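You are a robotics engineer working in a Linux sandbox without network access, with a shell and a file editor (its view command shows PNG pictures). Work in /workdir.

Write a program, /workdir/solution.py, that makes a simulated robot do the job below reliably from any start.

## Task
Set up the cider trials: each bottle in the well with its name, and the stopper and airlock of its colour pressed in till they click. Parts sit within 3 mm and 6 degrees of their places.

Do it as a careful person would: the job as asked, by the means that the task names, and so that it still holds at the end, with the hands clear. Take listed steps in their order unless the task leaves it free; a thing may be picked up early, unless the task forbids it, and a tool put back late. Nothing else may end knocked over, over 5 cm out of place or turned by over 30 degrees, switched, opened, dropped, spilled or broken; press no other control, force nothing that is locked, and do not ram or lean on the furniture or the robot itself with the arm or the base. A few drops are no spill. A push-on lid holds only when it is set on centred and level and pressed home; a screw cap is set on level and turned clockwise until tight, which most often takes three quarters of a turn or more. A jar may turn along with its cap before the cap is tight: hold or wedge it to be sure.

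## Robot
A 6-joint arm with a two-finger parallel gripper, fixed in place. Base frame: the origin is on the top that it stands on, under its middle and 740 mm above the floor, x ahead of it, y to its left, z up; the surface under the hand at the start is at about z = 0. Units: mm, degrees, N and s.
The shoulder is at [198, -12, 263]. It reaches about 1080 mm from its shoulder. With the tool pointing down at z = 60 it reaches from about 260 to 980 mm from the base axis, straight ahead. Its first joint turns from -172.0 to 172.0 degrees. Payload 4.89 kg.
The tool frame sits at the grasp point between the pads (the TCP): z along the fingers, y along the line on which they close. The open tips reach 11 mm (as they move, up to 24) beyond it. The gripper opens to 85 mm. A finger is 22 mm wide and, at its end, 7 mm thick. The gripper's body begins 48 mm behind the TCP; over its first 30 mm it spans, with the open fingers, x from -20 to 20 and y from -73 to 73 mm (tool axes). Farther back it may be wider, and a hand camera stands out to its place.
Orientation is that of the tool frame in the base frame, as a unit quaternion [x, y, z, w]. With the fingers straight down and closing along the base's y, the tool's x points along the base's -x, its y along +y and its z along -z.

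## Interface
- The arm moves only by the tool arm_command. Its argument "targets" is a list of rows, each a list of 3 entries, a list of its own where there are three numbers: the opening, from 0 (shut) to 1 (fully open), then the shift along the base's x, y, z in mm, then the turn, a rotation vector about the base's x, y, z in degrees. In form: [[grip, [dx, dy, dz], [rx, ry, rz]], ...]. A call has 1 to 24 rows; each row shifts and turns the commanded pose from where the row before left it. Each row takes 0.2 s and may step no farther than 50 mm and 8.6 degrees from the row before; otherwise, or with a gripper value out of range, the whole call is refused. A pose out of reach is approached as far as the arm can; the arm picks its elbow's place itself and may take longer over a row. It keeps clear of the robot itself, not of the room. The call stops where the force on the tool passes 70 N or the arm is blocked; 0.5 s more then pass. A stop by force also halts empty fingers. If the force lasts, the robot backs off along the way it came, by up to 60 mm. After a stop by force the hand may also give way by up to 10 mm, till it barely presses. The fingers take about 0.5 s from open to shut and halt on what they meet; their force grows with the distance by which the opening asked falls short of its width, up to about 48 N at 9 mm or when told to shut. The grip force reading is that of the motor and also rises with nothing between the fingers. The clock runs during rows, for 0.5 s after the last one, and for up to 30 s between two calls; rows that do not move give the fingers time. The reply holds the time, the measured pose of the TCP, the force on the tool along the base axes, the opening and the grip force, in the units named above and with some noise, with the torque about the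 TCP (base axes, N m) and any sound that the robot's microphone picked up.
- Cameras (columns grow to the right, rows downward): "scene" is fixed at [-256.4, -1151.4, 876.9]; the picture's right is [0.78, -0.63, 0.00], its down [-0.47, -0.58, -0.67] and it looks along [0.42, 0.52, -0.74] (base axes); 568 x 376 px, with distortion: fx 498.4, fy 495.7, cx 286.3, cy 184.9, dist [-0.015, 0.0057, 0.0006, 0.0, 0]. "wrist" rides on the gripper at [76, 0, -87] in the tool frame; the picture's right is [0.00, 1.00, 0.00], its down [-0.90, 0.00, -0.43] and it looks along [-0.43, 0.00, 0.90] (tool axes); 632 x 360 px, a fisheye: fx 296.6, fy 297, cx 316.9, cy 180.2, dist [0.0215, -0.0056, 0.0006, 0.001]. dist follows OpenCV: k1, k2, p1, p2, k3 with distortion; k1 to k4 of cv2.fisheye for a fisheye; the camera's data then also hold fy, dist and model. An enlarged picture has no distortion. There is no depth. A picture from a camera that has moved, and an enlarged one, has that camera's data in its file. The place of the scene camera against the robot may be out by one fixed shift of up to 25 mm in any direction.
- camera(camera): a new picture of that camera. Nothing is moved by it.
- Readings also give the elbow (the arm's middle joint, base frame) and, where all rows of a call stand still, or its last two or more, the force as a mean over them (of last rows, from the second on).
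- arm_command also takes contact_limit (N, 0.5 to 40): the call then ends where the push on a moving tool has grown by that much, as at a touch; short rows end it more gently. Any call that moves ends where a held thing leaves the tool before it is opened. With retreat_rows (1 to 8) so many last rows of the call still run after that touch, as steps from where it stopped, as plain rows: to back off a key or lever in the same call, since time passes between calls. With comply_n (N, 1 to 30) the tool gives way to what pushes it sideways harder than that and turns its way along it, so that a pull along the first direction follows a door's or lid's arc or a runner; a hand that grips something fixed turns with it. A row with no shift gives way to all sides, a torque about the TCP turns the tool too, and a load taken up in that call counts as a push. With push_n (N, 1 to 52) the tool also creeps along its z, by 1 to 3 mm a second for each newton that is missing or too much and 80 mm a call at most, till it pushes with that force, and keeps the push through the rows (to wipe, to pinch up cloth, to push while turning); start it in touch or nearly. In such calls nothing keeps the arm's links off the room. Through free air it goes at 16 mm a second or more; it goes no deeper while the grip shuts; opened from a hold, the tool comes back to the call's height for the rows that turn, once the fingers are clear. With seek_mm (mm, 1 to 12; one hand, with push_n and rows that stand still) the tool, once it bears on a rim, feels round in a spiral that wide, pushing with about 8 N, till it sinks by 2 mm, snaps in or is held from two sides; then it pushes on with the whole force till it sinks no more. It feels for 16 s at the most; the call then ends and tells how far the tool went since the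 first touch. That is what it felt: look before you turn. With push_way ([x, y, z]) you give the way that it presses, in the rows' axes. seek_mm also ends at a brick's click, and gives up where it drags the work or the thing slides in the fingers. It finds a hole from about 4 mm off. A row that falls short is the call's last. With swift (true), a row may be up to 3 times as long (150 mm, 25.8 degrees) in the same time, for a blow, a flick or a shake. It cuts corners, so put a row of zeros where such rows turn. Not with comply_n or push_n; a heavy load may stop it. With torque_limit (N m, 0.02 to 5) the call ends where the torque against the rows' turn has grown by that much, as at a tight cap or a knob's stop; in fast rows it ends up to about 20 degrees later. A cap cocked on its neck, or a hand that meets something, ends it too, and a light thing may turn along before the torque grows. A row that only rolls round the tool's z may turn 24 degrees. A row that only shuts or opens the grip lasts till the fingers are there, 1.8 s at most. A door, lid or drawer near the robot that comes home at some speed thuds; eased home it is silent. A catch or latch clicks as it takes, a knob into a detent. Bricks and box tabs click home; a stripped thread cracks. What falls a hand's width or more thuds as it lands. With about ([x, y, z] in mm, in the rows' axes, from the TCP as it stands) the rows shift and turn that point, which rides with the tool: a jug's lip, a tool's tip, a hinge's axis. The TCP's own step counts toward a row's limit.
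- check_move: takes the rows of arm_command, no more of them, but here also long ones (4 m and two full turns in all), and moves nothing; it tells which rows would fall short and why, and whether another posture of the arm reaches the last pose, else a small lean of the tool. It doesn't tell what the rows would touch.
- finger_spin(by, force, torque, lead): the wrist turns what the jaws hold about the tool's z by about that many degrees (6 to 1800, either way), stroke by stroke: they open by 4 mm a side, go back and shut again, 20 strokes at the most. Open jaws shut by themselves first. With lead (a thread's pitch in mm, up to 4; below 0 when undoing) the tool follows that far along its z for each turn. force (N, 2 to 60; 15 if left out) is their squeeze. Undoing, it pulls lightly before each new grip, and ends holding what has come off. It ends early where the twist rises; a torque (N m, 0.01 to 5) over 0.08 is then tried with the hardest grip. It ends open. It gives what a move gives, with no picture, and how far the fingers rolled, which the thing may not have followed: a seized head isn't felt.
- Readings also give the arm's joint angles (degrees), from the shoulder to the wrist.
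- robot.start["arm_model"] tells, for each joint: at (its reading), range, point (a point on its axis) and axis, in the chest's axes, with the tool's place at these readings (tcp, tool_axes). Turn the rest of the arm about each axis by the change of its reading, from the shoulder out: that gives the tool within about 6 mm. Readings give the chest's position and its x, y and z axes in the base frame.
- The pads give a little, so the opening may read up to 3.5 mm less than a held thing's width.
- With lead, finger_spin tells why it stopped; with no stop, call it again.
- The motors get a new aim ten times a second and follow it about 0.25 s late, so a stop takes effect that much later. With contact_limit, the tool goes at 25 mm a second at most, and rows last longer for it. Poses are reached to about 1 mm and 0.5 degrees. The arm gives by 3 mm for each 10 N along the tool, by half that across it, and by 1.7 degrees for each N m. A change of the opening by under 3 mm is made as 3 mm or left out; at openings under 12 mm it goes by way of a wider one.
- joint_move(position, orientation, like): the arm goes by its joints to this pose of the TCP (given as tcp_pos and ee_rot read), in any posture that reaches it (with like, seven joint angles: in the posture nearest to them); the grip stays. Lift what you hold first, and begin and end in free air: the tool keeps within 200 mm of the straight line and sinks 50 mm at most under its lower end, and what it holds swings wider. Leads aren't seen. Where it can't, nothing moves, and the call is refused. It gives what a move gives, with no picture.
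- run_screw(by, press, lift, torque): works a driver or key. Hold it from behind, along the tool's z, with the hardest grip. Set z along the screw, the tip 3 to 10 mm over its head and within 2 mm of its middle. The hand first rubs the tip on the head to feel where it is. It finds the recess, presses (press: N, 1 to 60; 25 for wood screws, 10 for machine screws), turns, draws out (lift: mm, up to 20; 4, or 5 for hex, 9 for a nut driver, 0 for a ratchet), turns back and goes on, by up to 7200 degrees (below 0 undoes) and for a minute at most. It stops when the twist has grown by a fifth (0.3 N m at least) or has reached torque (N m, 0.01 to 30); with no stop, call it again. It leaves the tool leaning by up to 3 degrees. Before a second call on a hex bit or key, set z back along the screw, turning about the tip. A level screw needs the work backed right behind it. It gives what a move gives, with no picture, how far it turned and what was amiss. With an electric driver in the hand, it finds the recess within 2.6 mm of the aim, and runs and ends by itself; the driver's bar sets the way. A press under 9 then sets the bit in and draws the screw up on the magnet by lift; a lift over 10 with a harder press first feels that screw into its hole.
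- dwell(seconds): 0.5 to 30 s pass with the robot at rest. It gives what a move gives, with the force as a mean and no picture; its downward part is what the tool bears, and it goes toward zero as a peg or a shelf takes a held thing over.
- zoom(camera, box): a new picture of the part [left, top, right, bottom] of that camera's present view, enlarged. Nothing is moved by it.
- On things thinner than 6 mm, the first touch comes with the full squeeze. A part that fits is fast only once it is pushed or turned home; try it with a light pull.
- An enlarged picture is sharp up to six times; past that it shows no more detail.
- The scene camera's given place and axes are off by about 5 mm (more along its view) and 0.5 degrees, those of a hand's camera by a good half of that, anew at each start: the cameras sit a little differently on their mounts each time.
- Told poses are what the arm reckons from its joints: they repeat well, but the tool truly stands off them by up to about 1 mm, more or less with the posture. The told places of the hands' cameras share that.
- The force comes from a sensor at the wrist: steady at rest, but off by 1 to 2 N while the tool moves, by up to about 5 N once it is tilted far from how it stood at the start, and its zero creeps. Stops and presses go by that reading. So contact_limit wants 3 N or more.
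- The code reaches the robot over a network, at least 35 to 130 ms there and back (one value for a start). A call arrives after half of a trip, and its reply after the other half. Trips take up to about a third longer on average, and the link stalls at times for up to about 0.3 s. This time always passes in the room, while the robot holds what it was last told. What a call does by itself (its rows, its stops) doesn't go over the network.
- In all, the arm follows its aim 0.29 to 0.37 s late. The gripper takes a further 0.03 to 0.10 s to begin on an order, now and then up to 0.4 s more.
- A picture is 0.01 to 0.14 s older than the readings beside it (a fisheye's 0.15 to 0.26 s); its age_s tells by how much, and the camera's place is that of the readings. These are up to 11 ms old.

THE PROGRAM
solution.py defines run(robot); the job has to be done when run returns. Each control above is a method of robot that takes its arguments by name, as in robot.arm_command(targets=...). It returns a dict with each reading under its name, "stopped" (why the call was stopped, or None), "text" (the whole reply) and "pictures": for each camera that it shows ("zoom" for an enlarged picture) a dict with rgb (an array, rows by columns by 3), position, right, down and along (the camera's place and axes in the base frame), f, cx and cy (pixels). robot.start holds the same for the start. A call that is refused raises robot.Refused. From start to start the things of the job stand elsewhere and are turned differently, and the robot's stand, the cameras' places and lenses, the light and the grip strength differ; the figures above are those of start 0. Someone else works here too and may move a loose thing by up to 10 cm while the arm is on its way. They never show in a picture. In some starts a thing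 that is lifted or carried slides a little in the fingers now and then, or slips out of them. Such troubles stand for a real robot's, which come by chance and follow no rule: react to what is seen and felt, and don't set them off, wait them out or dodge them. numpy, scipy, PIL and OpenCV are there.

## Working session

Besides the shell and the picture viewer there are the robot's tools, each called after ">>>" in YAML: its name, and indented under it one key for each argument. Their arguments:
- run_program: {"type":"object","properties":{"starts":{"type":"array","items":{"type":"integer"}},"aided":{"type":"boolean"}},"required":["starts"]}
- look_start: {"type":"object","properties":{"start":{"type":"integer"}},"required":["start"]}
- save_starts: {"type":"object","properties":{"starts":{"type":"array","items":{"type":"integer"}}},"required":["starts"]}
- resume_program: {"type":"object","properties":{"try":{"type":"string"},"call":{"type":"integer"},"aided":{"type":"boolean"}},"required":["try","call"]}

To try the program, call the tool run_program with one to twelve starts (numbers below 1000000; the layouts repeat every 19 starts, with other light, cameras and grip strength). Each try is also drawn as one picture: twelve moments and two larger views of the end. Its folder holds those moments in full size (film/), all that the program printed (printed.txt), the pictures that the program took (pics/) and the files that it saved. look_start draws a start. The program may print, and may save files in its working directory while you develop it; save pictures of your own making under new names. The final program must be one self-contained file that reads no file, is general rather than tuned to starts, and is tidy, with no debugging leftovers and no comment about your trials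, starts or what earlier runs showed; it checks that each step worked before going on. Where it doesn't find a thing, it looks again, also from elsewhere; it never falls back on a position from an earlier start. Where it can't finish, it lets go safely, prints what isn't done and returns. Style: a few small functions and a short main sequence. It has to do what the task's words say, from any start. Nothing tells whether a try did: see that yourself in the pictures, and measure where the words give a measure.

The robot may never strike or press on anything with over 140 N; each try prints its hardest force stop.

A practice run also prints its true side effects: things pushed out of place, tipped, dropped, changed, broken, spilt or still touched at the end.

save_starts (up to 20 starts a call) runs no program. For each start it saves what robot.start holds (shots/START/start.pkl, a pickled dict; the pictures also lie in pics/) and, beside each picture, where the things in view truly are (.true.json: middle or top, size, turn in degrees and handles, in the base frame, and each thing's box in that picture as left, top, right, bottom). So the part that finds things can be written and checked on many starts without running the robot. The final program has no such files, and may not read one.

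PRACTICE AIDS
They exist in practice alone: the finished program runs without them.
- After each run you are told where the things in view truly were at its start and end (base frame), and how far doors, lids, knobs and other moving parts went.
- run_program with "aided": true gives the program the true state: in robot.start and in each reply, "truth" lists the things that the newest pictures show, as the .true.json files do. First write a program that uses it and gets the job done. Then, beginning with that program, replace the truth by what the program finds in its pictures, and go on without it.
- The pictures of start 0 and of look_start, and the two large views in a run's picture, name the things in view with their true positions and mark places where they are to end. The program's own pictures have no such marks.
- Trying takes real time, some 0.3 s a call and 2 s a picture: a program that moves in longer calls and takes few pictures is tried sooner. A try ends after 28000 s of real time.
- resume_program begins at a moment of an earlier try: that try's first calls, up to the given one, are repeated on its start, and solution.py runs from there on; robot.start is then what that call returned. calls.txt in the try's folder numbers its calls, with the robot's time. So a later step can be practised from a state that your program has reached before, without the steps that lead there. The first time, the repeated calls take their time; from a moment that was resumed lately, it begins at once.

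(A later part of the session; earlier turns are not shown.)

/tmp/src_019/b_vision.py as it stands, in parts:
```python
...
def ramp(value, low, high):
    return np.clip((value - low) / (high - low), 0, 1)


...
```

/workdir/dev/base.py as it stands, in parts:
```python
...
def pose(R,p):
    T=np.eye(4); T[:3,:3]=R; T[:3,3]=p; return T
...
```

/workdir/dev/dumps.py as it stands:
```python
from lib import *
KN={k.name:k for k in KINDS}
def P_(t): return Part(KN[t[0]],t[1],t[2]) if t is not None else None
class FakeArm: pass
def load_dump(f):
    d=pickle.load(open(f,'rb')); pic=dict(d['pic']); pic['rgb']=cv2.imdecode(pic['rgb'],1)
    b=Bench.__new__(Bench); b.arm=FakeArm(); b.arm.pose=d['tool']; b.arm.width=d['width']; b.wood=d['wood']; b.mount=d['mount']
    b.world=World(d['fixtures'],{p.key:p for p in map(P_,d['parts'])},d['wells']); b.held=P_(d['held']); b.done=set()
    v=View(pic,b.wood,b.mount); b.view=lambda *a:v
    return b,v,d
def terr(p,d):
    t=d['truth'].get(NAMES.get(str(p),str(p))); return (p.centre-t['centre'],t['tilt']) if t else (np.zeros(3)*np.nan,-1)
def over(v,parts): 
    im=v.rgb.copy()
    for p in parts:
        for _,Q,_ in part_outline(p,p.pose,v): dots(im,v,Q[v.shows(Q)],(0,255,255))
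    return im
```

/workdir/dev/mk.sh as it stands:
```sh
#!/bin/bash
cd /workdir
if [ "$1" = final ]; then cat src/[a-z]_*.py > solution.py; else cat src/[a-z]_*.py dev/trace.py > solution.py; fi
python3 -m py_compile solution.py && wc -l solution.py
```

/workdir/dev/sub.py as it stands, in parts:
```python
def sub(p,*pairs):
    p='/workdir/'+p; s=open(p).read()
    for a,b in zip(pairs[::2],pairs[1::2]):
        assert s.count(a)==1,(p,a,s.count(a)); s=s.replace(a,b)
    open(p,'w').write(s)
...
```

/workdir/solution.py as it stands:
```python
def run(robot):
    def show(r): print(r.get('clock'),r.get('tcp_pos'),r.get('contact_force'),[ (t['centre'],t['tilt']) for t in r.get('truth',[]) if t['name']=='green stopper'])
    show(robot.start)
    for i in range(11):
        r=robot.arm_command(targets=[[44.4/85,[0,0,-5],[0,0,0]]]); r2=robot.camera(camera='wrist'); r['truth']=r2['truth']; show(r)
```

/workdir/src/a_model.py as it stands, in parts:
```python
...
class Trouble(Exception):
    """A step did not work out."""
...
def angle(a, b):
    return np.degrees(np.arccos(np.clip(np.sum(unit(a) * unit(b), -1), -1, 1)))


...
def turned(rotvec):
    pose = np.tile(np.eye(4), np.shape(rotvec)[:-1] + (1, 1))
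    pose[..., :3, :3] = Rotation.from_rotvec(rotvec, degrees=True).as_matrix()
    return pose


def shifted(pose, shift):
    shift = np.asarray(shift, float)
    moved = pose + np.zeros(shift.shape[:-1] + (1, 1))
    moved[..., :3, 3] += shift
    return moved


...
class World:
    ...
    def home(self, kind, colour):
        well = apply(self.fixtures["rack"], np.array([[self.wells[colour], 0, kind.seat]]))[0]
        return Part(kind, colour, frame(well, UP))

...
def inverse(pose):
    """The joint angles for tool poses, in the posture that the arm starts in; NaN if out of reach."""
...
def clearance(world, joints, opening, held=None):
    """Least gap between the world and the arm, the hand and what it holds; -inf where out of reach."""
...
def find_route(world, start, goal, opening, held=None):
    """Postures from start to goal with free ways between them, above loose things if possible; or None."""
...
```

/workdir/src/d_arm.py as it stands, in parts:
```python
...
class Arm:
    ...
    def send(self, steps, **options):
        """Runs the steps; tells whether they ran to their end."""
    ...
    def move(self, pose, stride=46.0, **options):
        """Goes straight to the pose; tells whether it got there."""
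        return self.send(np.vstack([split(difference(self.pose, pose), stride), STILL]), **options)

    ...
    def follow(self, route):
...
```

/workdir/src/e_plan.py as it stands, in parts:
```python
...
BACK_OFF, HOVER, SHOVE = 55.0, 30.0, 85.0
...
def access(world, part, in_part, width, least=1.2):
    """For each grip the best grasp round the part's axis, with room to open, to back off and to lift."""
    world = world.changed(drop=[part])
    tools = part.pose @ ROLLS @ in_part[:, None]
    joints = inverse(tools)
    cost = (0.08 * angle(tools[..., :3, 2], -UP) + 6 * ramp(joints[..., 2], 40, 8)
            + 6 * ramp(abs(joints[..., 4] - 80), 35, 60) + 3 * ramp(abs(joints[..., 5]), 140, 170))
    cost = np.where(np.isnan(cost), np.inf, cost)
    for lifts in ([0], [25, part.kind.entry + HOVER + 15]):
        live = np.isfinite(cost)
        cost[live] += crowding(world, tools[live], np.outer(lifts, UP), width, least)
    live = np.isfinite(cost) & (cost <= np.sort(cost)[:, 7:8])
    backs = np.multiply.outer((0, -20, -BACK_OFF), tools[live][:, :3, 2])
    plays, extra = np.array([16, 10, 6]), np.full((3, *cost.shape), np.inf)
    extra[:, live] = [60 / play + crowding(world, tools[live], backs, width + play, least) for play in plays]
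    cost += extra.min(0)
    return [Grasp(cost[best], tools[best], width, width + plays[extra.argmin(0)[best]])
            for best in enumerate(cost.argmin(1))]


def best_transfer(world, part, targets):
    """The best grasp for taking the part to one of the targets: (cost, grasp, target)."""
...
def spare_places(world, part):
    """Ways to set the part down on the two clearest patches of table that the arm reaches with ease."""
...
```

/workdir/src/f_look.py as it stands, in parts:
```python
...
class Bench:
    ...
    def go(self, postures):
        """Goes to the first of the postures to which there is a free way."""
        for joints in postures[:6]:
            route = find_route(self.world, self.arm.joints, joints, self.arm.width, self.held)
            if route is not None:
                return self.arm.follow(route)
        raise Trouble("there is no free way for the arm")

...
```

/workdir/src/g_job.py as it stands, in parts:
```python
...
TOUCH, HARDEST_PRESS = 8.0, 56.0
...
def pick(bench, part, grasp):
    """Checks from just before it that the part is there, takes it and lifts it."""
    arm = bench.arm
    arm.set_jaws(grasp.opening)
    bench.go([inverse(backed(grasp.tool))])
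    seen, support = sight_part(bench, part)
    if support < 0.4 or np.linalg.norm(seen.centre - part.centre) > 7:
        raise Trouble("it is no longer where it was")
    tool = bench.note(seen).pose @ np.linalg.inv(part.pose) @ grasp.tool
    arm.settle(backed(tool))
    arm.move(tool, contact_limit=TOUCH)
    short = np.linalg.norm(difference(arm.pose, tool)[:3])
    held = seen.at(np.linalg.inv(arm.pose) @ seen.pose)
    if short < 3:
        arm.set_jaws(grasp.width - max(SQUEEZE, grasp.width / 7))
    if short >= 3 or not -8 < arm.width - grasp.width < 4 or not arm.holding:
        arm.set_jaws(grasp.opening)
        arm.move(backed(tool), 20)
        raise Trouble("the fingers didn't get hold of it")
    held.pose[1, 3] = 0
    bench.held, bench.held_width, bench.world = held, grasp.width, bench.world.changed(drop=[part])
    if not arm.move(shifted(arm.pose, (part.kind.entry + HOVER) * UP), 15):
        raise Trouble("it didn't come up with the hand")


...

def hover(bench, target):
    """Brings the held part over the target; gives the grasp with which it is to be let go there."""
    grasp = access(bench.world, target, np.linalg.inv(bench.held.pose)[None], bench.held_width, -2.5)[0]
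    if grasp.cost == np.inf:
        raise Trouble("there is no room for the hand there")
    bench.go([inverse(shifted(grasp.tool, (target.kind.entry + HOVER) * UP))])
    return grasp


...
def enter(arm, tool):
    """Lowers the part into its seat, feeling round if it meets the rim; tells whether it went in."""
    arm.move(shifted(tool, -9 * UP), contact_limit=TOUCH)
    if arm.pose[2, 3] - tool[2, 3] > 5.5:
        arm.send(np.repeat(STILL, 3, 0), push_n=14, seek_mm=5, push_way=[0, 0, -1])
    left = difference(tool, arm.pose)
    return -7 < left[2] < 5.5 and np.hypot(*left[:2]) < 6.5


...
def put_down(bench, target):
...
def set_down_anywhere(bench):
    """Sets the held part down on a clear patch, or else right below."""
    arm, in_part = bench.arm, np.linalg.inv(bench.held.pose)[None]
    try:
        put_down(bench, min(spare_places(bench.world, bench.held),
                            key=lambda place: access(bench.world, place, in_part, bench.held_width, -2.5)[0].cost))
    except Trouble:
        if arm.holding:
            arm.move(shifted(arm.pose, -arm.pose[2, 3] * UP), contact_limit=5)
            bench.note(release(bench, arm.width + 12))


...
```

```bash
cd /workdir && export PYTHONPATH=dev:$PYTHONPATH OPENBLAS_NUM_THREADS=1; dev/mk.sh final; cat > /tmp/e.py <<'EOF'
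from dumps import *
for f,g in (('029_start39/d255_sight','029_start39/d262_held'),('029_start42/d243_sight','029_start42/d252_held')):
    b,v,d=load_dump(f'/workdir/runs/{f}.pkl'); part=P_(d['part']); home=b.world.home(*part.key)
    c,grasp,_=best_transfer(b.world,part,[home]); print(f,c,inverse(grasp.tool))
    b2,_,d2=load_dump(f'/workdir/runs/{g}.pkl'); held=b2.held; W=b2.world
    for name,ip in (('plan',np.linalg.inv(part.pose)@grasp.tool),('real',np.linalg.inv(held.pose))):
        G=access(W,home,turned(np.outer((0,5,10),UP))@ip,31,-2.5)
        for x in G:
            goal=inverse(shifted(x.tool,48*UP)); start=inverse(shifted(grasp.tool,48*UP))
            print('  ',name,round(x.cost,1),inverse(x.tool),goal,clearance(W,np.array([start,goal]),31,held), x.cost<np.inf and find_route(W,start,goal,31,held) is not None)
EOF
python3 /tmp/e.py
```

```text
1561 solution.py
029_start39/d255_sight 40.41086813088893 [-70.09  35.73 130.33 186.39  88.92  -5.57]
   plan 21.2 [-109.28   51.26   98.     30.31   44.96  158.63] [-109.28   45.78   98.78   25.61   44.96  158.63] [34.06 15.26] False
   plan 22.7 [-107.59   52.37   94.77   29.67   47.88  160.78] [-107.59   47.05   95.52   25.12   47.88  160.78] [34.06  9.67] True
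   plan 36.6 [-105.86   53.53   91.53   28.88   50.8   162.73] [-105.86   48.37   92.27   24.45   50.8   162.73] [34.06  2.85] True
   real 21.0 [-109.23   51.19   97.92   30.28   45.06  158.63] [-109.23   45.72   98.69   25.58   45.06  158.63] [34.06 15.24] False
   real 22.7 [-107.53   52.3    94.69   29.64   47.98  160.77] [-107.53   47.     95.43   25.08   47.98  160.77] [34.06 10.06] True
   real 37.7 [-105.8    53.47   91.45   28.83   50.9   162.71] [-105.8    48.32   92.18   24.4    50.9   162.71] [34.06  3.24] True
029_start42/d243_sight 39.991790731119416 [-80.56  66.09  51.06 126.15  87.89 151.82]
   plan 22.2 [-57.33  41.84  86.68  53.62 138.2  168.63] [-57.33  38.04  85.08  48.22 138.2  168.63] [48.14 30.39] True
   plan inf [nan nan nan nan nan nan] [nan nan nan nan nan nan] [48.14  -inf] False
   plan inf [nan nan nan nan nan nan] [nan nan nan nan nan nan] [48.14  -inf] False
   real inf [nan nan nan nan nan nan] [nan nan nan nan nan nan] [48.14  -inf] False
   real inf [nan nan nan nan nan nan] [nan nan nan nan nan nan] [48.14  -inf] False
   real inf [nan nan nan nan nan nan] [nan nan nan nan nan nan] [48.14  -inf] False
```

```bash
cd /workdir && p(){ awk -v a=$2 -v b=$3 '{n=substr($1,2)+0; if (n>=a && n<=b && $1 ~ /^\[/) print}' runs/$1/trace.txt | cut -c1-210; echo; }; p 029_start41 214 240; p 029_start48 97 116; p 029_start40 92 109
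```

```text
[215 410s] sight_part yellow airlock moved[ 0.6 -0.4  1.2] sup0.91 at[ 564.9 -570.7   17.8] tilt89 
[217 414s]     cmd {'contact_limit': 8.0} [568.7, -584.8, 35.4] F [-0.1, 1.4, 0.4] w 47.2 0.1   
[219 418s] pick w32.0 g42.6 F[-0.3  1.2 -0.2] 
[221 428s] hover c15 
[222 428s]   held [ 0.5 -1.8 -0.3  0.   0.2 -0.1] sup0.87 w32.0 g42.3  at[ 493.9 -278.9  227.9] tilt1
[222 428s] measure_seat [0. 0. 0.] sup0.00 
[226 433s]     cmd {'contact_limit': 8.0} [491.3, -295.7, 221.7] F [2.6, 0.3, 0.1] w 32.0 42.0   
[227 433s]   held [ 0.2 -0.3 -0.3  0.  -0.6  0.1] sup0.78 w32.0 g42.0  at[ 496.  -279.5  207.3] tilt1
[227 433s] measure_seat [-0.2  1.5  0. ] sup0.69 
[229 436s]     cmd {'contact_limit': 8.0} [491.7, -294.4, 209.6] F [2.2, 0.7, -1.2] w 32.0 42.5  stopped in row 1: TOUCH 
[230 455s]     cmd {'push_n': 14, 'seek_mm': 5, 'push_way': [0, 0, -1]} [488.7, -298.8, 195.9] F [4.7, 2.4, 6.2] w 32.0 42.2   the tool went since the first touch: [-3.0, -3.8, 0.0]
[230 455s] enter True left[-3.1 -4.3  2.3] F[1.7 0.2 6.7] 
[233 459s]     cmd {} [488.4, -298.5, 194.7] F [5.8, 2.7, 18.2] w 31.7 42.2 snap  
[236 463s] insert True 
[237 463s] sight_part yellow airlock moved[-0.1  3.5 -0.4] sup0.74 at[ 496.6 -276.1  179.1] tilt0 
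[237 463s] install yellow airlock done=True

[99 197s]     cmd {'contact_limit': 8.0} [22.9, -425.8, 39.7] F [-0.4, 0.6, -0.5] w 44.9 0.1   
[100 199s]     cmd {} [23.3, -426.0, 40.1] F [-0.4, 0.7, -0.4] w 24.6 8.3  stopped in row 3: the held thing left the tool 
[101 201s] pick w24.2 g6.9 F[-0.6  0.  -1. ] 
[102 206s] hover c26 
[103 206s]   held [ 2.7 -0.8  2.4  0.   1.3 -0. ] sup0.54 w24.2 g7.1  at[ 202.7 -488.1  181.8] tilt1
[103 206s] measure_seat [0.7 1.3 0. ] sup0.74 
[105 210s]     cmd {'contact_limit': 8.0} [204.1, -480.9, 183.9] F [0.1, 2.3, -1.5] w 27.7 25.3  stopped in row 2: TOUCH 
[106 229s]     cmd {'push_n': 14, 'seek_mm': 5, 'push_way': [0, 0, -1]} [209.1, -481.2, 173.2] F [-3.5, 3.5, 6.9] w 27.7 22.6   the tool went since the first touch: [4.9, -1.8, 0.2]
[106 229s] enter True left[ 4.8 -1.   2. ] F[-0.1  1.8  6.1] 
[112 235s]     cmd {} [208.4, -482.2, 171.3] F [-4.8, 5.2, 24.4] w 27.7 37.1 snap  
[115 239s] insert True 
[116 239s] sight_part green stopper moved[-0.   1.9  0.5] sup0.76 at[ 203.9 -487.   142.1] tilt0 
[116 239s] install green stopper done=True

[94 203s] sight_part green bottle moved[0.3 0.1 0.4] sup0.66 at[ 108.2 -397.9   67.9] tilt0 
[97 209s]     cmd {'contact_limit': 8.0} [111.7, -397.7, 141.6] F [0.5, 0.2, 0.6] w 44.8 0.0   
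[99 212s] pick w29.1 g45.4 F[ 1.1  0.7 -3.2] 
[100 217s] hover c6 
[101 217s]   held [-1.   1.1 -1.5 -0.3 -2.8 -0.1] sup0.70 w29.1 g45.7  at[ 207.8 -488.8  134.9] tilt3
[101 217s] measure_seat [-0.3 -0.1  0. ] sup0.89 
[105 223s]     cmd {'contact_limit': 8.0} [204.8, -488.7, 173.7] F [0.0, -0.5, -3.5] w 29.1 45.6  stopped in row 2: TOUCH 
[106 242s]     cmd {'push_n': 14, 'seek_mm': 5, 'push_way': [0, 0, -1]} [200.9, -484.6, 148.7] F [0.5, -1.0, 4.5] w 29.1 44.5   the tool went since the first touch: [-4.1, 4.2, -1.6]
[106 242s] enter True left[-4.1  3.9  1.4] F[0.5 0.5 3.8] 
[108 245s] insert True 
[109 245s] sight_part green bottle moved[-0.1  1.   0.3] sup0.70 at[ 205.9 -487.7   75.5] tilt0 
[109 245s] install green bottle done=True
```

```bash
cd /workdir && cat > solution.py <<'EOF'
def run(robot):
    def show(r): print(r.get('clock'),r.get('tcp_pos'),r.get('contact_force'),r.get('gripper_width'),r.get('heard'),r.get('stopped'))
    r=robot.start; show(r); g={32:25,28:22.4,29:22.4}[round(r['gripper_width'])]
    show(robot.arm_command(targets=[[g/85,[0,0,0],[0,0,0]]]*3,push_n=10,push_way=[0,0,-1]))
EOF
```

```text
(no output)
```

>>> resume_program:
  try: "029_start41"
  call: 229

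```text
start 41: the program ran to its end; ended at 438 s after 1 calls; force stops 0; side effects: trial airlock1 is still touched; picture: runs/032_start41/film.png
truly, at the start (base frame, mm): sweet cider bottle middle [549.0, -216.0, 68.0], turned -22.0 degrees; dry cider bottle middle [403.0, -34.0, 68.0], turned -163.0 degrees; perry bottle middle [390.0, -427.0, 68.0], turned 18.0 degrees; red stopper middle [735.0, -324.0, 13.0], turned -29.0 degrees; red airlock middle [662.0, -613.0, 16.0], turned -144.0 degrees; yellow stopper middle [629.0, -247.0, 13.0], turned -77.0 degrees; yellow airlock middle [566.0, -570.0, 16.0], turned 108.0 degrees; green stopper middle [574.0, -473.0, 12.0], turned -28.0 degrees; green airlock middle [790.0, -576.0, 16.0], turned -104.0 degrees
truly, at the end (base frame, mm): sweet cider bottle middle [434.0, -215.0, 76.0], turned -113.0 degrees; dry cider bottle middle [499.0, -278.0, 76.0], turned -148.0 degrees; perry bottle middle [562.0, -342.0, 76.0], turned -120.0 degrees; red stopper middle [434.0, -215.0, 142.0], turned -176.0 degrees; red airlock middle [662.0, -613.0, 16.0], turned -144.0 degrees; yellow stopper middle [499.0, -278.0, 142.0], turned -87.0 degrees; yellow airlock middle [499.0, -278.0, 188.0], turned -116.0 degrees; green stopper middle [562.0, -342.0, 142.0], turned 60.0 degrees; green airlock middle [562.0, -342.0, 179.0], turned -90.0 degrees; airlock board middle [677.0, -474.0, 13.0], turned -40.0 degrees; leaflet middle [876.0, -258.0, 133.0], turned -44.0 degrees
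436.2 [491.7, -294.5, 209.7] [2.2, 0.7, -1.2] 32.0 None stopped in row 1: the force on the tool changed by as much as was asked; the commanded pose now lies on the row's line, as far along as the tool got
437.6 [491.3, -295.2, 203.5] [2.0, 0.7, -0.1] 32.0 None None
```

>>> resume_program:
  try: "029_start48"
  call: 105

```text
start 48: the program ran to its end; ended at 212 s after 1 calls; force stops 0; side effects: trial stopper2 is still touched; picture: runs/033_start48/film.png
truly, at the start (base frame, mm): sweet cider bottle middle [274.0, -178.0, 68.0], turned -110.0 degrees; dry cider bottle middle [74.0, -342.0, 68.0], turned -136.0 degrees; perry bottle middle [329.0, -281.0, 68.0], turned -156.0 degrees; red stopper middle [291.0, -516.0, 13.0], turned -155.0 degrees; red airlock middle [278.0, -429.0, 16.0], turned 102.0 degrees; yellow stopper middle [-19.0, -554.0, 13.0], turned -12.0 degrees; yellow airlock middle [186.0, -558.0, 24.0], turned -71.0 degrees; green stopper middle [16.0, -421.0, 13.0], turned 32.0 degrees; green airlock middle [34.0, -641.0, 16.0], turned -109.0 degrees; airlock board middle [185.0, -665.0, 13.0], turned -90.0 degrees; leaflet middle [428.0, -752.0, 133.0], turned -92.0 degrees
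truly, at the end (base frame, mm): sweet cider bottle middle [205.0, -309.0, 76.0], turned -102.0 degrees; dry cider bottle middle [205.0, -400.0, 76.0], turned -37.0 degrees; perry bottle middle [206.0, -490.0, 76.0], turned -126.0 degrees; red stopper middle [291.0, -516.0, 13.0], turned -155.0 degrees; red airlock middle [278.0, -429.0, 16.0], turned 102.0 degrees; yellow stopper middle [-19.0, -554.0, 13.0], turned -12.0 degrees; yellow airlock middle [186.0, -558.0, 24.0], turned -71.0 degrees; green stopper middle [206.0, -490.0, 144.0], turned 169.0 degrees; green airlock middle [34.0, -641.0, 16.0], turned -109.0 degrees; airlock board middle [185.0, -665.0, 13.0], turned -90.0 degrees; leaflet middle [428.0, -752.0, 133.0], turned -92.0 degrees
210.5 [204.1, -481.0, 183.9] [0.1, 2.3, -1.5] 27.7 None stopped in row 2: the force on the tool changed by as much as was asked; the commanded pose now lies on the row's line, as far along as the tool got
211.8 [204.3, -480.0, 173.0] [0.6, 2.6, 1.8] 27.7 None None
```

>>> resume_program:
  try: "029_start40"
  call: 105

```text
start 40: the program ran to its end; ended at 224 s after 1 calls; force stops 0; side effects: trial bottle2 is still touched; picture: runs/034_start40/film.png
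truly, at the start (base frame, mm): sweet cider bottle middle [342.0, -202.0, 68.0], turned -107.0 degrees; dry cider bottle middle [347.0, -393.0, 68.0], turned 9.0 degrees; perry bottle middle [107.0, -399.0, 68.0], turned -124.0 degrees; red stopper middle [368.0, -471.0, 13.0], turned -19.0 degrees; red airlock middle [81.0, -557.0, 16.0], turned -126.0 degrees; yellow stopper middle [111.0, -473.0, 13.0], turned -33.0 degrees; yellow airlock middle [205.0, -494.0, 50.0], turned 160.0 degrees; green stopper middle [46.0, -703.0, 13.0], turned -42.0 degrees; green airlock middle [295.0, -682.0, 16.0], turned -147.0 degrees; airlock board middle [185.0, -665.0, 13.0], turned -90.0 degrees
truly, at the end (base frame, mm): sweet cider bottle middle [206.0, -309.0, 76.0], turned -38.0 degrees; dry cider bottle middle [205.0, -401.0, 76.0], turned 112.0 degrees; perry bottle middle [205.0, -491.0, 89.0], turned -21.0 degrees; red stopper middle [368.0, -471.0, 13.0], turned -19.0 degrees; red airlock middle [81.0, -557.0, 16.0], turned -126.0 degrees; yellow stopper middle [111.0, -473.0, 13.0], turned -33.0 degrees; yellow airlock middle [305.0, -578.0, 16.0], turned -90.0 degrees; green stopper middle [46.0, -703.0, 13.0], turned -42.0 degrees; green airlock middle [295.0, -682.0, 16.0], turned -147.0 degrees; airlock board middle [185.0, -665.0, 13.0], turned -90.0 degrees; leaflet middle [472.0, -752.0, 133.0], turned -91.0 degrees
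223.0 [204.7, -489.1, 173.9] [0.0, -0.5, -3.5] 29.1 None stopped in row 2: the force on the tool changed by as much as was asked; the commanded pose now lies on the row's line, as far along as the tool got
224.3 [204.8, -489.0, 162.6] [0.0, -0.9, -3.2] 29.1 None None
```

```bash
cd /workdir && export PYTHONPATH=dev:$PYTHONPATH OPENBLAS_NUM_THREADS=1; cat > /tmp/ed.py <<'EOF'
from sub import *
sub('src/g_job.py',
'''    """Lowers the part into its seat, feeling round if it meets the rim; tells whether it went in."""
    arm.move(shifted(tool, -9 * UP), contact_limit=TOUCH)
    if arm.pose[2, 3] - tool[2, 3] > 5.5:
        arm.send(''','''    """Lowers the part into its seat, feeling round if it keeps meeting the rim; tells whether it went in."""
    for _ in range(2):
        arm.move(shifted(tool, -9 * UP), contact_limit=TOUCH)
        if arm.pose[2, 3] - tool[2, 3] < 5.5:
            break
    else:
        arm.send(''',
'''    grasp = access(bench.world, target, np.linalg.inv(bench.held.pose)[None], bench.held_width, -2.5)[0]
    if grasp.cost == np.inf:
        raise Trouble("there is no room for the hand there")
    bench.go([inverse(shifted(grasp.tool, (target.kind.entry + HOVER) * UP))])
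    return grasp
''','''    grasps = placings(bench, target)
    if not grasps:
        raise Trouble("there is no room for the hand there")
    return grasps[bench.go([inverse(shifted(grasp.tool, (target.kind.entry + HOVER) * UP)) for grasp in grasps])]
''',
'def hover(bench, target):','''def placings(bench, target):
    """The grasps, best first, with which the part, as it sits in the fingers, can be let go at the target."""
    in_part = turned(np.outer((0, 5, 10), UP)) @ np.linalg.inv(bench.held.pose)
    grasps = access(bench.world, target, in_part, bench.held_width, -2.5)
    return sorted((grasp for grasp in grasps if grasp.cost < np.inf), key=lambda grasp: grasp.cost)


def hover(bench, target):''',
'''    arm, in_part = bench.arm, np.linalg.inv(bench.held.pose)[None]
    try:
        put_down(bench, min(spare_places(bench.world, bench.held),
                            key=lambda place: access(bench.world, place, in_part, bench.held_width, -2.5)[0].cost))
''','''    arm = bench.arm
    try:
        put_down(bench, min(spare_places(bench.world, bench.held),
                            key=lambda place: min([np.inf] + [grasp.cost for grasp in placings(bench, place)])))
''')
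sub('src/f_look.py',
'''        """Goes to the first of the postures to which there is a free way."""
        for joints in postures[:6]:
            route = find_route(self.world, self.arm.joints, joints, self.arm.width, self.held)
            if route is not None:
                return self.arm.follow(route)
''','''        """Goes to the first of the postures to which there is a free way; tells which that was."""
        for index, joints in enumerate(postures[:6]):
            route = find_route(self.world, self.arm.joints, joints, self.arm.width, self.held)
            if route is not None:
                self.arm.follow(route)
                return index
''')
sub('src/e_plan.py',
'''    cost = (0.08 * angle(tools[..., :3, 2], -UP) + 6 * ramp(joints[..., 2], 40, 8)
''','''    slack = np.minimum(joints - JOINT_RANGE[0], JOINT_RANGE[1] - joints).min(-1)
    cost = (0.08 * angle(tools[..., :3, 2], -UP) + 6 * ramp(joints[..., 2], 40, 8) + 15 * ramp(slack, 5, 0)
''')
EOF
python3 /tmp/ed.py; dev/mk.sh; head -c 1500 dev/t_mc.py; (timeout 550 python3 dev/t_mc.py none 1 1 2>&1 | tail -25 | cut -c1-200)
```

```text
1655 solution.py
# Monte Carlo: a part is moved / dropped somewhere at its stage; can the planner finish it?
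from t_plan import *
def lay(W,p,rng,mode):
    for _ in range(300):
        d=rng.uniform(30,100)*heading(rng.uniform(0,360))
        if mode=='move': q=p.at(shifted(p.pose,d)); 
        else:
            tilt={'bottle':90,'stopper':rng.choice([65,65,90,180]),'airlock':89}[p.kind.name]
            ax=np.sin(np.radians(tilt))*heading(rng.uniform(0,360))+np.cos(np.radians(tilt))*UP
            t=rng.uniform(0,1); q=p.at(frame(p.centre*t+(1-t)*W.home(*p.key).centre+d*.7,ax))
        q=q.at(shifted(q.pose,-lowest_point(q.kind,q.centre[None],q.axis[None])[0]*UP))
        if replace(W.changed(drop=[p]),floor=-99).distance(q.surface()).min()>2: return q
def aside(W,p,most=180):
    return best_transfer(W,p,[t for t in spare_places(W,p) if angle(t.axis,UP)<most])
def solve(W,key):
    log=[]
    for _ in range(8):
        p=W.parts[key]
        if key[0] is STOPPER and angle(p.axis,UP)>45:
            c,g,t=aside(W,p,1)
            if g: W=W.changed(add=[t]); log.append(f'up{c:.0f}'); continue
        c,g,t=best_transfer(W,p,[W.home(*key)])
        if g: return True,log+[f'home{c:.0f}']
        c,g,t=aside(W,p)
        if g: W=W.changed(add=[t]); log.append(f'aside{c:.0f}'); continue
        try: tool,way=best_shove(W,p)
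        except Trouble: return False,log
        W=W.changed(add=[p.at(shifted(p.pose,.85*way))]); log.append(f"shove{(W.fixtures['rack'][:3,:3].T@way).round()} tilt{angle(took   15 0 7 yellow airlock t89 [  37. -121.   17.] ['home37'] 1s
ok   16 0 4 yellow stopper t0 [-48. 149.  13.] ['home31'] 4s
ok   15 0 8 red airlock t0 [261. -65.  47.] ['home25'] 2s
ok   17 0 0 green bottle t0 [-219. -131.   67.] ['home19'] 3s
ok   16 0 5 red stopper t0 [  1. 114.  13.] ['home31'] 4s
ok   16 0 6 green airlock t89 [318. -99.  17.] ['home28'] 1s
ok   16 0 7 yellow airlock t89 [245.  66.  17.] ['home53'] 1s
ok   17 0 1 yellow bottle t0 [-357.  138.   65.] ['home19'] 3s
ok   16 0 8 red airlock t89 [337.  52.  18.] ['home45'] 2s
ok   17 0 2 red bottle t0 [-119.  134.   66.] ['home19'] 4s
ok   18 0 0 green bottle t0 [-195.  143.   66.] ['home19'] 3s
ok   17 0 3 green stopper t0 [454. -25.  14.] ['home36'] 2s
ok   18 0 1 yellow bottle t0 [-96. 117.  67.] ['home19'] 3s
ok   17 0 4 yellow stopper t0 [ 122. -112.   14.] ['home32'] 4s
ok   18 0 2 red bottle t0 [-117. -176.   68.] ['home20'] 3s
ok   17 0 5 red stopper t0 [288.  94.  13.] ['home31'] 3s
ok   17 0 6 green airlock t89 [24. 98. 16.] ['home27'] 2s
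ok   18 0 3 green stopper t0 [117. 105.  13.] ['home31'] 3s
ok   17 0 7 yellow airlock t89 [ 415. -125.   18.] ['home35'] 1s
ok   17 0 8 red airlock t89 [ 68. 148.  15.] ['home61'] 1s
ok   18 0 4 yellow stopper t0 [359. 103.  13.] ['home31'] 3s
ok   18 0 5 red stopper t0 [  17. -139.   14.] ['home31'] 4s
ok   18 0 6 green airlock t89 [246. -12.  17.] ['home32'] 1s
FAIL 18 0 7 yellow airlock t53 [-2. -5. 36.] [] 8s
ok   18 0 8 red airlock t89 [275.  21.  17.] ['home27'] 1s
```

>>> run_program:
  starts: [50,51,52,53,54,55,56,58,59,61,67,68]

```text
start 50: the program ran to its end; ended at 501 s after 272 calls; force stops 0; side effects: none; picture: runs/035_start50/film.png
truly, at the start (base frame, mm): sweet cider bottle middle [299.0, -458.0, 68.0], turned 158.0 degrees; dry cider bottle middle [-36.0, -442.0, 68.0], turned 148.0 degrees; perry bottle middle [18.0, -554.0, 68.0], turned 174.0 degrees; red stopper middle [101.0, -969.0, 13.0], turned -39.0 degrees; red airlock middle [310.0, -577.0, 16.0], turned 166.0 degrees; yellow stopper middle [146.0, -894.0, 19.0], turned -26.0 degrees; yellow airlock middle [71.0, -766.0, 16.0], turned -124.0 degrees; green stopper middle [48.0, -867.0, 13.0], turned -130.0 degrees; green airlock middle [47.0, -661.0, 16.0], turned 80.0 degrees; airlock board middle [142.0, -821.0, 13.0], turned -89.0 degrees
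truly, at the end (base frame, mm): sweet cider bottle middle [155.0, -460.0, 76.0], turned -117.0 degrees; dry cider bottle middle [156.0, -549.0, 76.0], turned -145.0 degrees; perry bottle middle [154.0, -639.0, 76.0], turned 142.0 degrees; red stopper middle [155.0, -460.0, 142.0], turned 179.0 degrees; red airlock middle [155.0, -460.0, 179.0], turned -144.0 degrees; yellow stopper middle [156.0, -549.0, 142.0], turned 63.0 degrees; yellow airlock middle [156.0, -549.0, 179.0], turned -148.0 degrees; green stopper middle [154.0, -639.0, 142.0], turned 91.0 degrees; green airlock middle [154.0, -639.0, 179.0], turned 63.0 degrees
calls 272 clock 500.9 cpu 87

start 51: the program ran to its end; ended at 676 s after 349 calls; force stops 0; side effects: none; picture: runs/035_start51/film.png
truly, at the start (base frame, mm): sweet cider bottle middle [411.0, -382.0, 68.0], turned -106.0 degrees; dry cider bottle middle [124.0, -301.0, 68.0], turned -25.0 degrees; perry bottle middle [408.0, -474.0, 68.0], turned -100.0 degrees; red stopper middle [305.0, -676.0, 13.0], turned -52.0 degrees; red airlock middle [391.0, -567.0, 16.0], turned 142.0 degrees; yellow stopper middle [61.0, -745.0, 13.0], turned 83.0 degrees; yellow airlock middle [117.0, -407.0, 16.0], turned -162.0 degrees; green stopper middle [261.0, -646.0, 17.0], turned 110.0 degrees; green airlock middle [80.0, -655.0, 16.0], turned -34.0 degrees; airlock board middle [205.0, -731.0, 13.0], turned -99.0 degrees; leaflet middle [516.0, -746.0, 133.0], turned -95.0 degrees
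truly, at the end (base frame, mm): sweet cider bottle middle [254.0, -359.0, 76.0], turned -25.0 degrees; dry cider bottle middle [255.0, -449.0, 76.0], turned 80.0 degrees; perry bottle middle [256.0, -540.0, 76.0], turned 153.0 degrees; red stopper middle [254.0, -359.0, 142.0], turned 35.0 degrees; red airlock middle [254.0, -359.0, 179.0], turned -23.0 degrees; yellow stopper middle [255.0, -449.0, 142.0], turned -15.0 degrees; yellow airlock middle [255.0, -449.0, 179.0], turned 91.0 degrees; green stopper middle [256.0, -540.0, 142.0], turned 175.0 degrees; green airlock middle [256.0, -540.0, 179.0], turned -139.0 degrees
green stopper: the hand was stopped
calls 349 clock 675.5 cpu 160

start 52: the program ran to its end; ended at 429 s after 241 calls; force stops 0; side effects: none; picture: runs/035_start52/film.png
truly, at the start (base frame, mm): sweet cider bottle middle [300.0, -179.0, 68.0], turned 140.0 degrees; dry cider bottle middle [438.0, -85.0, 68.0], turned -99.0 degrees; perry bottle middle [365.0, -38.0, 68.0], turned -40.0 degrees; red stopper middle [610.0, -675.0, 13.0], turned 113.0 degrees; red airlock middle [720.0, -438.0, 16.0], turned -80.0 degrees; yellow stopper middle [672.0, -403.0, 13.0], turned -39.0 degrees; yellow airlock middle [768.0, -478.0, 16.0], turned 38.0 degrees; green stopper middle [708.0, -631.0, 13.0], turned -99.0 degrees; green airlock middle [577.0, -219.0, 16.0], turned -129.0 degrees; airlock board middle [636.0, -516.0, 13.0], turned -45.0 degrees
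truly, at the end (base frame, mm): sweet cider bottle middle [399.0, -250.0, 76.0], turned 161.0 degrees; dry cider bottle middle [463.0, -314.0, 76.0], turned 0.0 degrees; perry bottle middle [527.0, -379.0, 76.0], turned -142.0 degrees; red stopper middle [399.0, -250.0, 142.0], turned 26.0 degrees; red airlock middle [399.0, -250.0, 179.0], turned -124.0 degrees; yellow stopper middle [463.0, -314.0, 142.0], turned -39.0 degrees; yellow airlock middle [463.0, -314.0, 179.0], turned -114.0 degrees; green stopper middle [527.0, -379.0, 142.0], turned -95.0 degrees; green airlock middle [527.0, -379.0, 179.0], turned -106.0 degrees
calls 241 clock 428.6 cpu 84

start 53: the program ran to its end; ended at 455 s after 254 calls; force stops 0; side effects: none; picture: runs/035_start53/film.png
truly, at the start (base frame, mm): sweet cider bottle middle [392.0, -257.0, 68.0], turned -27.0 degrees; dry cider bottle middle [169.0, -386.0, 68.0], turned -112.0 degrees; perry bottle middle [200.0, -242.0, 68.0], turned 119.0 degrees; red stopper middle [475.0, -389.0, 13.0], turned 179.0 degrees; red airlock middle [240.0, -711.0, 48.0], turned 104.0 degrees; yellow stopper middle [187.0, -545.0, 13.0], turned 102.0 degrees; yellow airlock middle [185.0, -487.0, 16.0], turned 145.0 degrees; green stopper middle [359.0, -651.0, 13.0], turned -147.0 degrees; green airlock middle [128.0, -659.0, 16.0], turned 71.0 degrees; demerara jar middle [635.0, -10.0, 63.0], turned -96.0 degrees; raisins jar middle [625.0, 110.0, 63.0], turned -82.0 degrees
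truly, at the end (base frame, mm): sweet cider bottle middle [305.0, -359.0, 76.0], turned 16.0 degrees; dry cider bottle middle [306.0, -451.0, 76.0], turned -88.0 degrees; perry bottle middle [306.0, -539.0, 76.0], turned 111.0 degrees; red stopper middle [305.0, -359.0, 142.0], turned 136.0 degrees; red airlock middle [305.0, -359.0, 179.0], turned 83.0 degrees; yellow stopper middle [306.0, -451.0, 142.0], turned 94.0 degrees; yellow airlock middle [306.0, -451.0, 179.0], turned -155.0 degrees; green stopper middle [306.0, -539.0, 142.0], turned -164.0 degrees; green airlock middle [306.0, -539.0, 179.0], turned 111.0 degrees
calls 254 clock 454.6 cpu 84

start 54: the program ran to its end; ended at 482 s after 272 calls; force stops 0; side effects: none; picture: runs/035_start54/film.png
truly, at the start (base frame, mm): sweet cider bottle middle [384.0, 35.0, 68.0], turned -123.0 degrees; dry cider bottle middle [193.0, -234.0, 68.0], turned 5.0 degrees; perry bottle middle [343.0, -380.0, 68.0], turned 2.0 degrees; red stopper middle [544.0, -164.0, 13.0], turned 137.0 degrees; red airlock middle [738.0, -445.0, 16.0], turned -130.0 degrees; yellow stopper middle [534.0, -104.0, 13.0], turned 21.0 degrees; yellow airlock middle [683.0, -370.0, 16.0], turned 34.0 degrees; green stopper middle [601.0, -349.0, 12.0], turned 2.0 degrees; green airlock middle [618.0, -538.0, 16.0], turned -42.0 degrees
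truly, at the end (base frame, mm): sweet cider bottle middle [399.0, -181.0, 76.0], turned -50.0 degrees; dry cider bottle middle [463.0, -245.0, 76.0], turned 147.0 degrees; perry bottle middle [526.0, -307.0, 76.0], turned -141.0 degrees; red stopper middle [399.0, -181.0, 142.0], turned 79.0 degrees; red airlock middle [399.0, -181.0, 179.0], turned -71.0 degrees; yellow stopper middle [463.0, -245.0, 142.0], turned -61.0 degrees; yellow airlock middle [463.0, -245.0, 179.0], turned 2.0 degrees; green stopper middle [526.0, -307.0, 142.0], turned -99.0 degrees; green airlock middle [526.0, -307.0, 179.0], turned -106.0 degrees
calls 272 clock 481.4 cpu 86

start 55: the program ran to its end; ended at 508 s after 275 calls; force stops 0; side effects: none; picture: runs/035_start55/film.png
truly, at the start (base frame, mm): sweet cider bottle middle [544.0, -65.0, 68.0], turned 85.0 degrees; dry cider bottle middle [378.0, 106.0, 68.0], turned -156.0 degrees; perry bottle middle [286.0, -183.0, 68.0], turned 169.0 degrees; red stopper middle [805.0, -381.0, 13.0], turned -148.0 degrees; red airlock middle [687.0, -187.0, 16.0], turned 107.0 degrees; yellow stopper middle [542.0, -410.0, 13.0], turned 42.0 degrees; yellow airlock middle [739.0, -625.0, 16.0], turned 56.0 degrees; green stopper middle [837.0, -581.0, 13.0], turned -77.0 degrees; green airlock middle [620.0, -190.0, 16.0], turned -113.0 degrees
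truly, at the end (base frame, mm): sweet cider bottle middle [471.0, -181.0, 76.0], turned 141.0 degrees; dry cider bottle middle [533.0, -244.0, 76.0], turned -122.0 degrees; perry bottle middle [598.0, -307.0, 76.0], turned 6.0 degrees; red stopper middle [471.0, -181.0, 142.0], turned 46.0 degrees; red airlock middle [471.0, -181.0, 179.0], turned -132.0 degrees; yellow stopper middle [533.0, -244.0, 142.0], turned 75.0 degrees; yellow airlock middle [533.0, -244.0, 179.0], turned -178.0 degrees; green stopper middle [598.0, -307.0, 142.0], turned 34.0 degrees; green airlock middle [598.0, -307.0, 179.0], turned -92.0 degrees
calls 275 clock 507.3 cpu 109

start 56: the program ran to its end; ended at 534 s after 290 calls; force stops 0; side effects: none; picture: runs/035_start56/film.png
truly, at the start (base frame, mm): sweet cider bottle middle [221.0, -250.0, 68.0], turned 49.0 degrees; dry cider bottle middle [443.0, -59.0, 68.0], turned -179.0 degrees; perry bottle middle [390.0, 30.0, 68.0], turned 135.0 degrees; red stopper middle [342.0, -317.0, 13.0], turned 85.0 degrees; red airlock middle [637.0, -387.0, 16.0], turned -73.0 degrees; yellow stopper middle [755.0, -388.0, 13.0], turned -26.0 degrees; yellow airlock middle [422.0, -210.0, 37.0], turned -122.0 degrees; green stopper middle [585.0, -216.0, 13.0], turned 156.0 degrees; green airlock middle [594.0, -391.0, 16.0], turned -6.0 degrees
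truly, at the end (base frame, mm): sweet cider bottle middle [364.0, -144.0, 76.0], turned 131.0 degrees; dry cider bottle middle [427.0, -208.0, 76.0], turned -118.0 degrees; perry bottle middle [491.0, -272.0, 76.0], turned 126.0 degrees; red stopper middle [364.0, -144.0, 142.0], turned -62.0 degrees; red airlock middle [364.0, -144.0, 179.0], turned -132.0 degrees; yellow stopper middle [427.0, -208.0, 142.0], turned -169.0 degrees; yellow airlock middle [427.0, -208.0, 179.0], turned 102.0 degrees; green stopper middle [491.0, -272.0, 142.0], turned 0.0 degrees; green airlock middle [491.0, -272.0, 179.0], turned -139.0 degrees
red stopper: the fingers didn't get hold of it
calls 290 clock 533.1 cpu 98

start 58: the program ran to its end; ended at 656 s after 326 calls; force stops 0; side effects: none; picture: runs/035_start58/film.png
truly, at the start (base frame, mm): sweet cider bottle middle [379.0, -359.0, 68.0], turned 102.0 degrees; dry cider bottle middle [426.0, -263.0, 68.0], turned 77.0 degrees; perry bottle middle [138.0, -613.0, 68.0], turned 138.0 degrees; red stopper middle [222.0, -668.0, 13.0], turned -153.0 degrees; red airlock middle [363.0, -436.0, 16.0], turned 116.0 degrees; yellow stopper middle [192.0, -921.0, 13.0], turned 152.0 degrees; yellow airlock middle [135.0, -511.0, 16.0], turned 34.0 degrees; green stopper middle [376.0, -686.0, 13.0], turned 79.0 degrees; green airlock middle [124.0, -786.0, 16.0], turned -135.0 degrees; demerara jar middle [585.0, -60.0, 63.0], turned -96.0 degrees; raisins jar middle [575.0, 60.0, 63.0], turned -82.0 degrees
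truly, at the end (base frame, mm): sweet cider bottle middle [254.0, -410.0, 76.0], turned 116.0 degrees; dry cider bottle middle [256.0, -500.0, 76.0], turned 100.0 degrees; perry bottle middle [255.0, -589.0, 76.0], turned -42.0 degrees; red stopper middle [254.0, -410.0, 142.0], turned 121.0 degrees; red airlock middle [254.0, -410.0, 179.0], turned -154.0 degrees; yellow stopper middle [256.0, -500.0, 142.0], turned -113.0 degrees; yellow airlock middle [256.0, -500.0, 179.0], turned -158.0 degrees; green stopper middle [255.0, -589.0, 142.0], turned 151.0 degrees; green airlock middle [255.0, -589.0, 179.0], turned -139.0 degrees
green stopper: the fingers didn't get hold of it
calls 326 clock 655.5 cpu 146

start 59: the program ran to its end; ended at 512 s after 279 calls; force stops 0; side effects: none; picture: runs/035_start59/film.png
truly, at the start (base frame, mm): sweet cider bottle middle [342.0, -202.0, 68.0], turned -107.0 degrees; dry cider bottle middle [347.0, -393.0, 68.0], turned 9.0 degrees; perry bottle middle [107.0, -399.0, 68.0], turned -124.0 degrees; red stopper middle [368.0, -471.0, 13.0], turned -19.0 degrees; red airlock middle [81.0, -557.0, 16.0], turned -126.0 degrees; yellow stopper middle [111.0, -473.0, 13.0], turned -33.0 degrees; yellow airlock middle [205.0, -494.0, 50.0], turned 160.0 degrees; green stopper middle [46.0, -703.0, 13.0], turned -42.0 degrees; green airlock middle [295.0, -682.0, 16.0], turned -147.0 degrees; airlock board middle [185.0, -665.0, 13.0], turned -90.0 degrees; leaflet middle [472.0, -752.0, 133.0], turned -91.0 degrees
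truly, at the end (base frame, mm): sweet cider bottle middle [205.0, -309.0, 76.0], turned -3.0 degrees; dry cider bottle middle [205.0, -399.0, 76.0], turned -62.0 degrees; perry bottle middle [204.0, -489.0, 76.0], turned -34.0 degrees; red stopper middle [205.0, -309.0, 142.0], turned -69.0 degrees; red airlock middle [205.0, -309.0, 179.0], turned -28.0 degrees; yellow stopper middle [205.0, -399.0, 142.0], turned -159.0 degrees; yellow airlock middle [205.0, -399.0, 179.0], turned -21.0 degrees; green stopper middle [204.0, -489.0, 142.0], turned -121.0 degrees; green airlock middle [204.0, -489.0, 179.0], turned -110.0 degrees
Stopped: the arm was stopped on its way
calls 279 clock 512.0 cpu 91

start 61: the program ran to its end; ended at 475 s after 259 calls; force stops 0; side effects: none; picture: runs/035_start61/film.png
truly, at the start (base frame, mm): sweet cider bottle middle [318.0, -265.0, 68.0], turned 5.0 degrees; dry cider bottle middle [211.0, -149.0, 68.0], turned -170.0 degrees; perry bottle middle [208.0, -317.0, 68.0], turned 137.0 degrees; red stopper middle [316.0, -531.0, 13.0], turned -48.0 degrees; red airlock middle [355.0, -853.0, 16.0], turned -52.0 degrees; yellow stopper middle [97.0, -868.0, 13.0], turned -159.0 degrees; yellow airlock middle [385.0, -537.0, 16.0], turned 89.0 degrees; green stopper middle [112.0, -514.0, 13.0], turned 80.0 degrees; green airlock middle [243.0, -896.0, 18.0], turned -153.0 degrees; demerara jar middle [585.0, -60.0, 63.0], turned -96.0 degrees; raisins jar middle [575.0, 60.0, 63.0], turned -82.0 degrees
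truly, at the end (base frame, mm): sweet cider bottle middle [256.0, -410.0, 76.0], turned -149.0 degrees; dry cider bottle middle [254.0, -499.0, 76.0], turned -72.0 degrees; perry bottle middle [256.0, -590.0, 76.0], turned 116.0 degrees; red stopper middle [256.0, -410.0, 142.0], turned 123.0 degrees; red airlock middle [256.0, -410.0, 179.0], turned -10.0 degrees; yellow stopper middle [254.0, -499.0, 142.0], turned 160.0 degrees; yellow airlock middle [254.0, -499.0, 179.0], turned 90.0 degrees; green stopper middle [256.0, -590.0, 142.0], turned -163.0 degrees; green airlock middle [256.0, -590.0, 179.0], turned 67.0 degrees
calls 259 clock 474.2 cpu 79

start 67: the program ran to its end; ended at 550 s after 281 calls; force stops 0; side effects: none; picture: runs/035_start67/film.png
truly, at the start (base frame, mm): sweet cider bottle middle [274.0, -178.0, 68.0], turned -110.0 degrees; dry cider bottle middle [74.0, -342.0, 68.0], turned -136.0 degrees; perry bottle middle [329.0, -281.0, 68.0], turned -156.0 degrees; red stopper middle [291.0, -516.0, 13.0], turned -155.0 degrees; red airlock middle [278.0, -429.0, 16.0], turned 102.0 degrees; yellow stopper middle [-19.0, -554.0, 13.0], turned -12.0 degrees; yellow airlock middle [186.0, -558.0, 24.0], turned -71.0 degrees; green stopper middle [16.0, -421.0, 13.0], turned 32.0 degrees; green airlock middle [34.0, -641.0, 16.0], turned -109.0 degrees; demerara jar middle [535.0, 40.0, 63.0], turned -96.0 degrees; raisins jar middle [525.0, 160.0, 63.0], turned -82.0 degrees
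truly, at the end (base frame, mm): sweet cider bottle middle [206.0, -310.0, 76.0], turned -51.0 degrees; dry cider bottle middle [205.0, -400.0, 76.0], turned -33.0 degrees; perry bottle middle [205.0, -490.0, 76.0], turned -39.0 degrees; red stopper middle [206.0, -310.0, 142.0], turned 45.0 degrees; red airlock middle [206.0, -310.0, 179.0], turned -26.0 degrees; yellow stopper middle [205.0, -400.0, 142.0], turned -108.0 degrees; yellow airlock middle [205.0, -400.0, 179.0], turned 35.0 degrees; green stopper middle [205.0, -490.0, 142.0], turned -76.0 degrees; green airlock middle [205.0, -490.0, 179.0], turned -129.0 degrees
calls 281 clock 550.0 cpu 104

start 68: the program ran to its end; ended at 661 s after 356 calls; force stops 0; side effects: none; picture: runs/035_start68/film.png
truly, at the start (base frame, mm): sweet cider bottle middle [248.0, -382.0, 68.0], turned 180.0 degrees; dry cider bottle middle [373.0, -384.0, 68.0], turned -133.0 degrees; perry bottle middle [440.0, -96.0, 68.0], turned -169.0 degrees; red stopper middle [813.0, -473.0, 13.0], turned 137.0 degrees; red airlock middle [443.0, -347.0, 16.0], turned -41.0 degrees; yellow stopper middle [688.0, -582.0, 13.0], turned 64.0 degrees; yellow airlock middle [614.0, -275.0, 16.0], turned 148.0 degrees; green stopper middle [577.0, -366.0, 14.0], turned -180.0 degrees; green airlock middle [499.0, -450.0, 16.0], turned 172.0 degrees; leaflet middle [763.0, -186.0, 133.0], turned -36.0 degrees
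truly, at the end (base frame, mm): sweet cider bottle middle [400.0, -181.0, 76.0], turned 85.0 degrees; dry cider bottle middle [463.0, -243.0, 76.0], turned 7.0 degrees; perry bottle middle [527.0, -307.0, 76.0], turned 59.0 degrees; red stopper middle [400.0, -181.0, 142.0], turned -93.0 degrees; red airlock middle [400.0, -181.0, 179.0], turned -101.0 degrees; yellow stopper middle [463.0, -243.0, 142.0], turned -20.0 degrees; yellow airlock middle [463.0, -243.0, 179.0], turned 115.0 degrees; green stopper middle [527.0, -307.0, 142.0], turned 39.0 degrees; green airlock middle [527.0, -307.0, 179.0], turned -66.0 degrees
green stopper: the fingers didn't get hold of it
calls 356 clock 660.3 cpu 137
```

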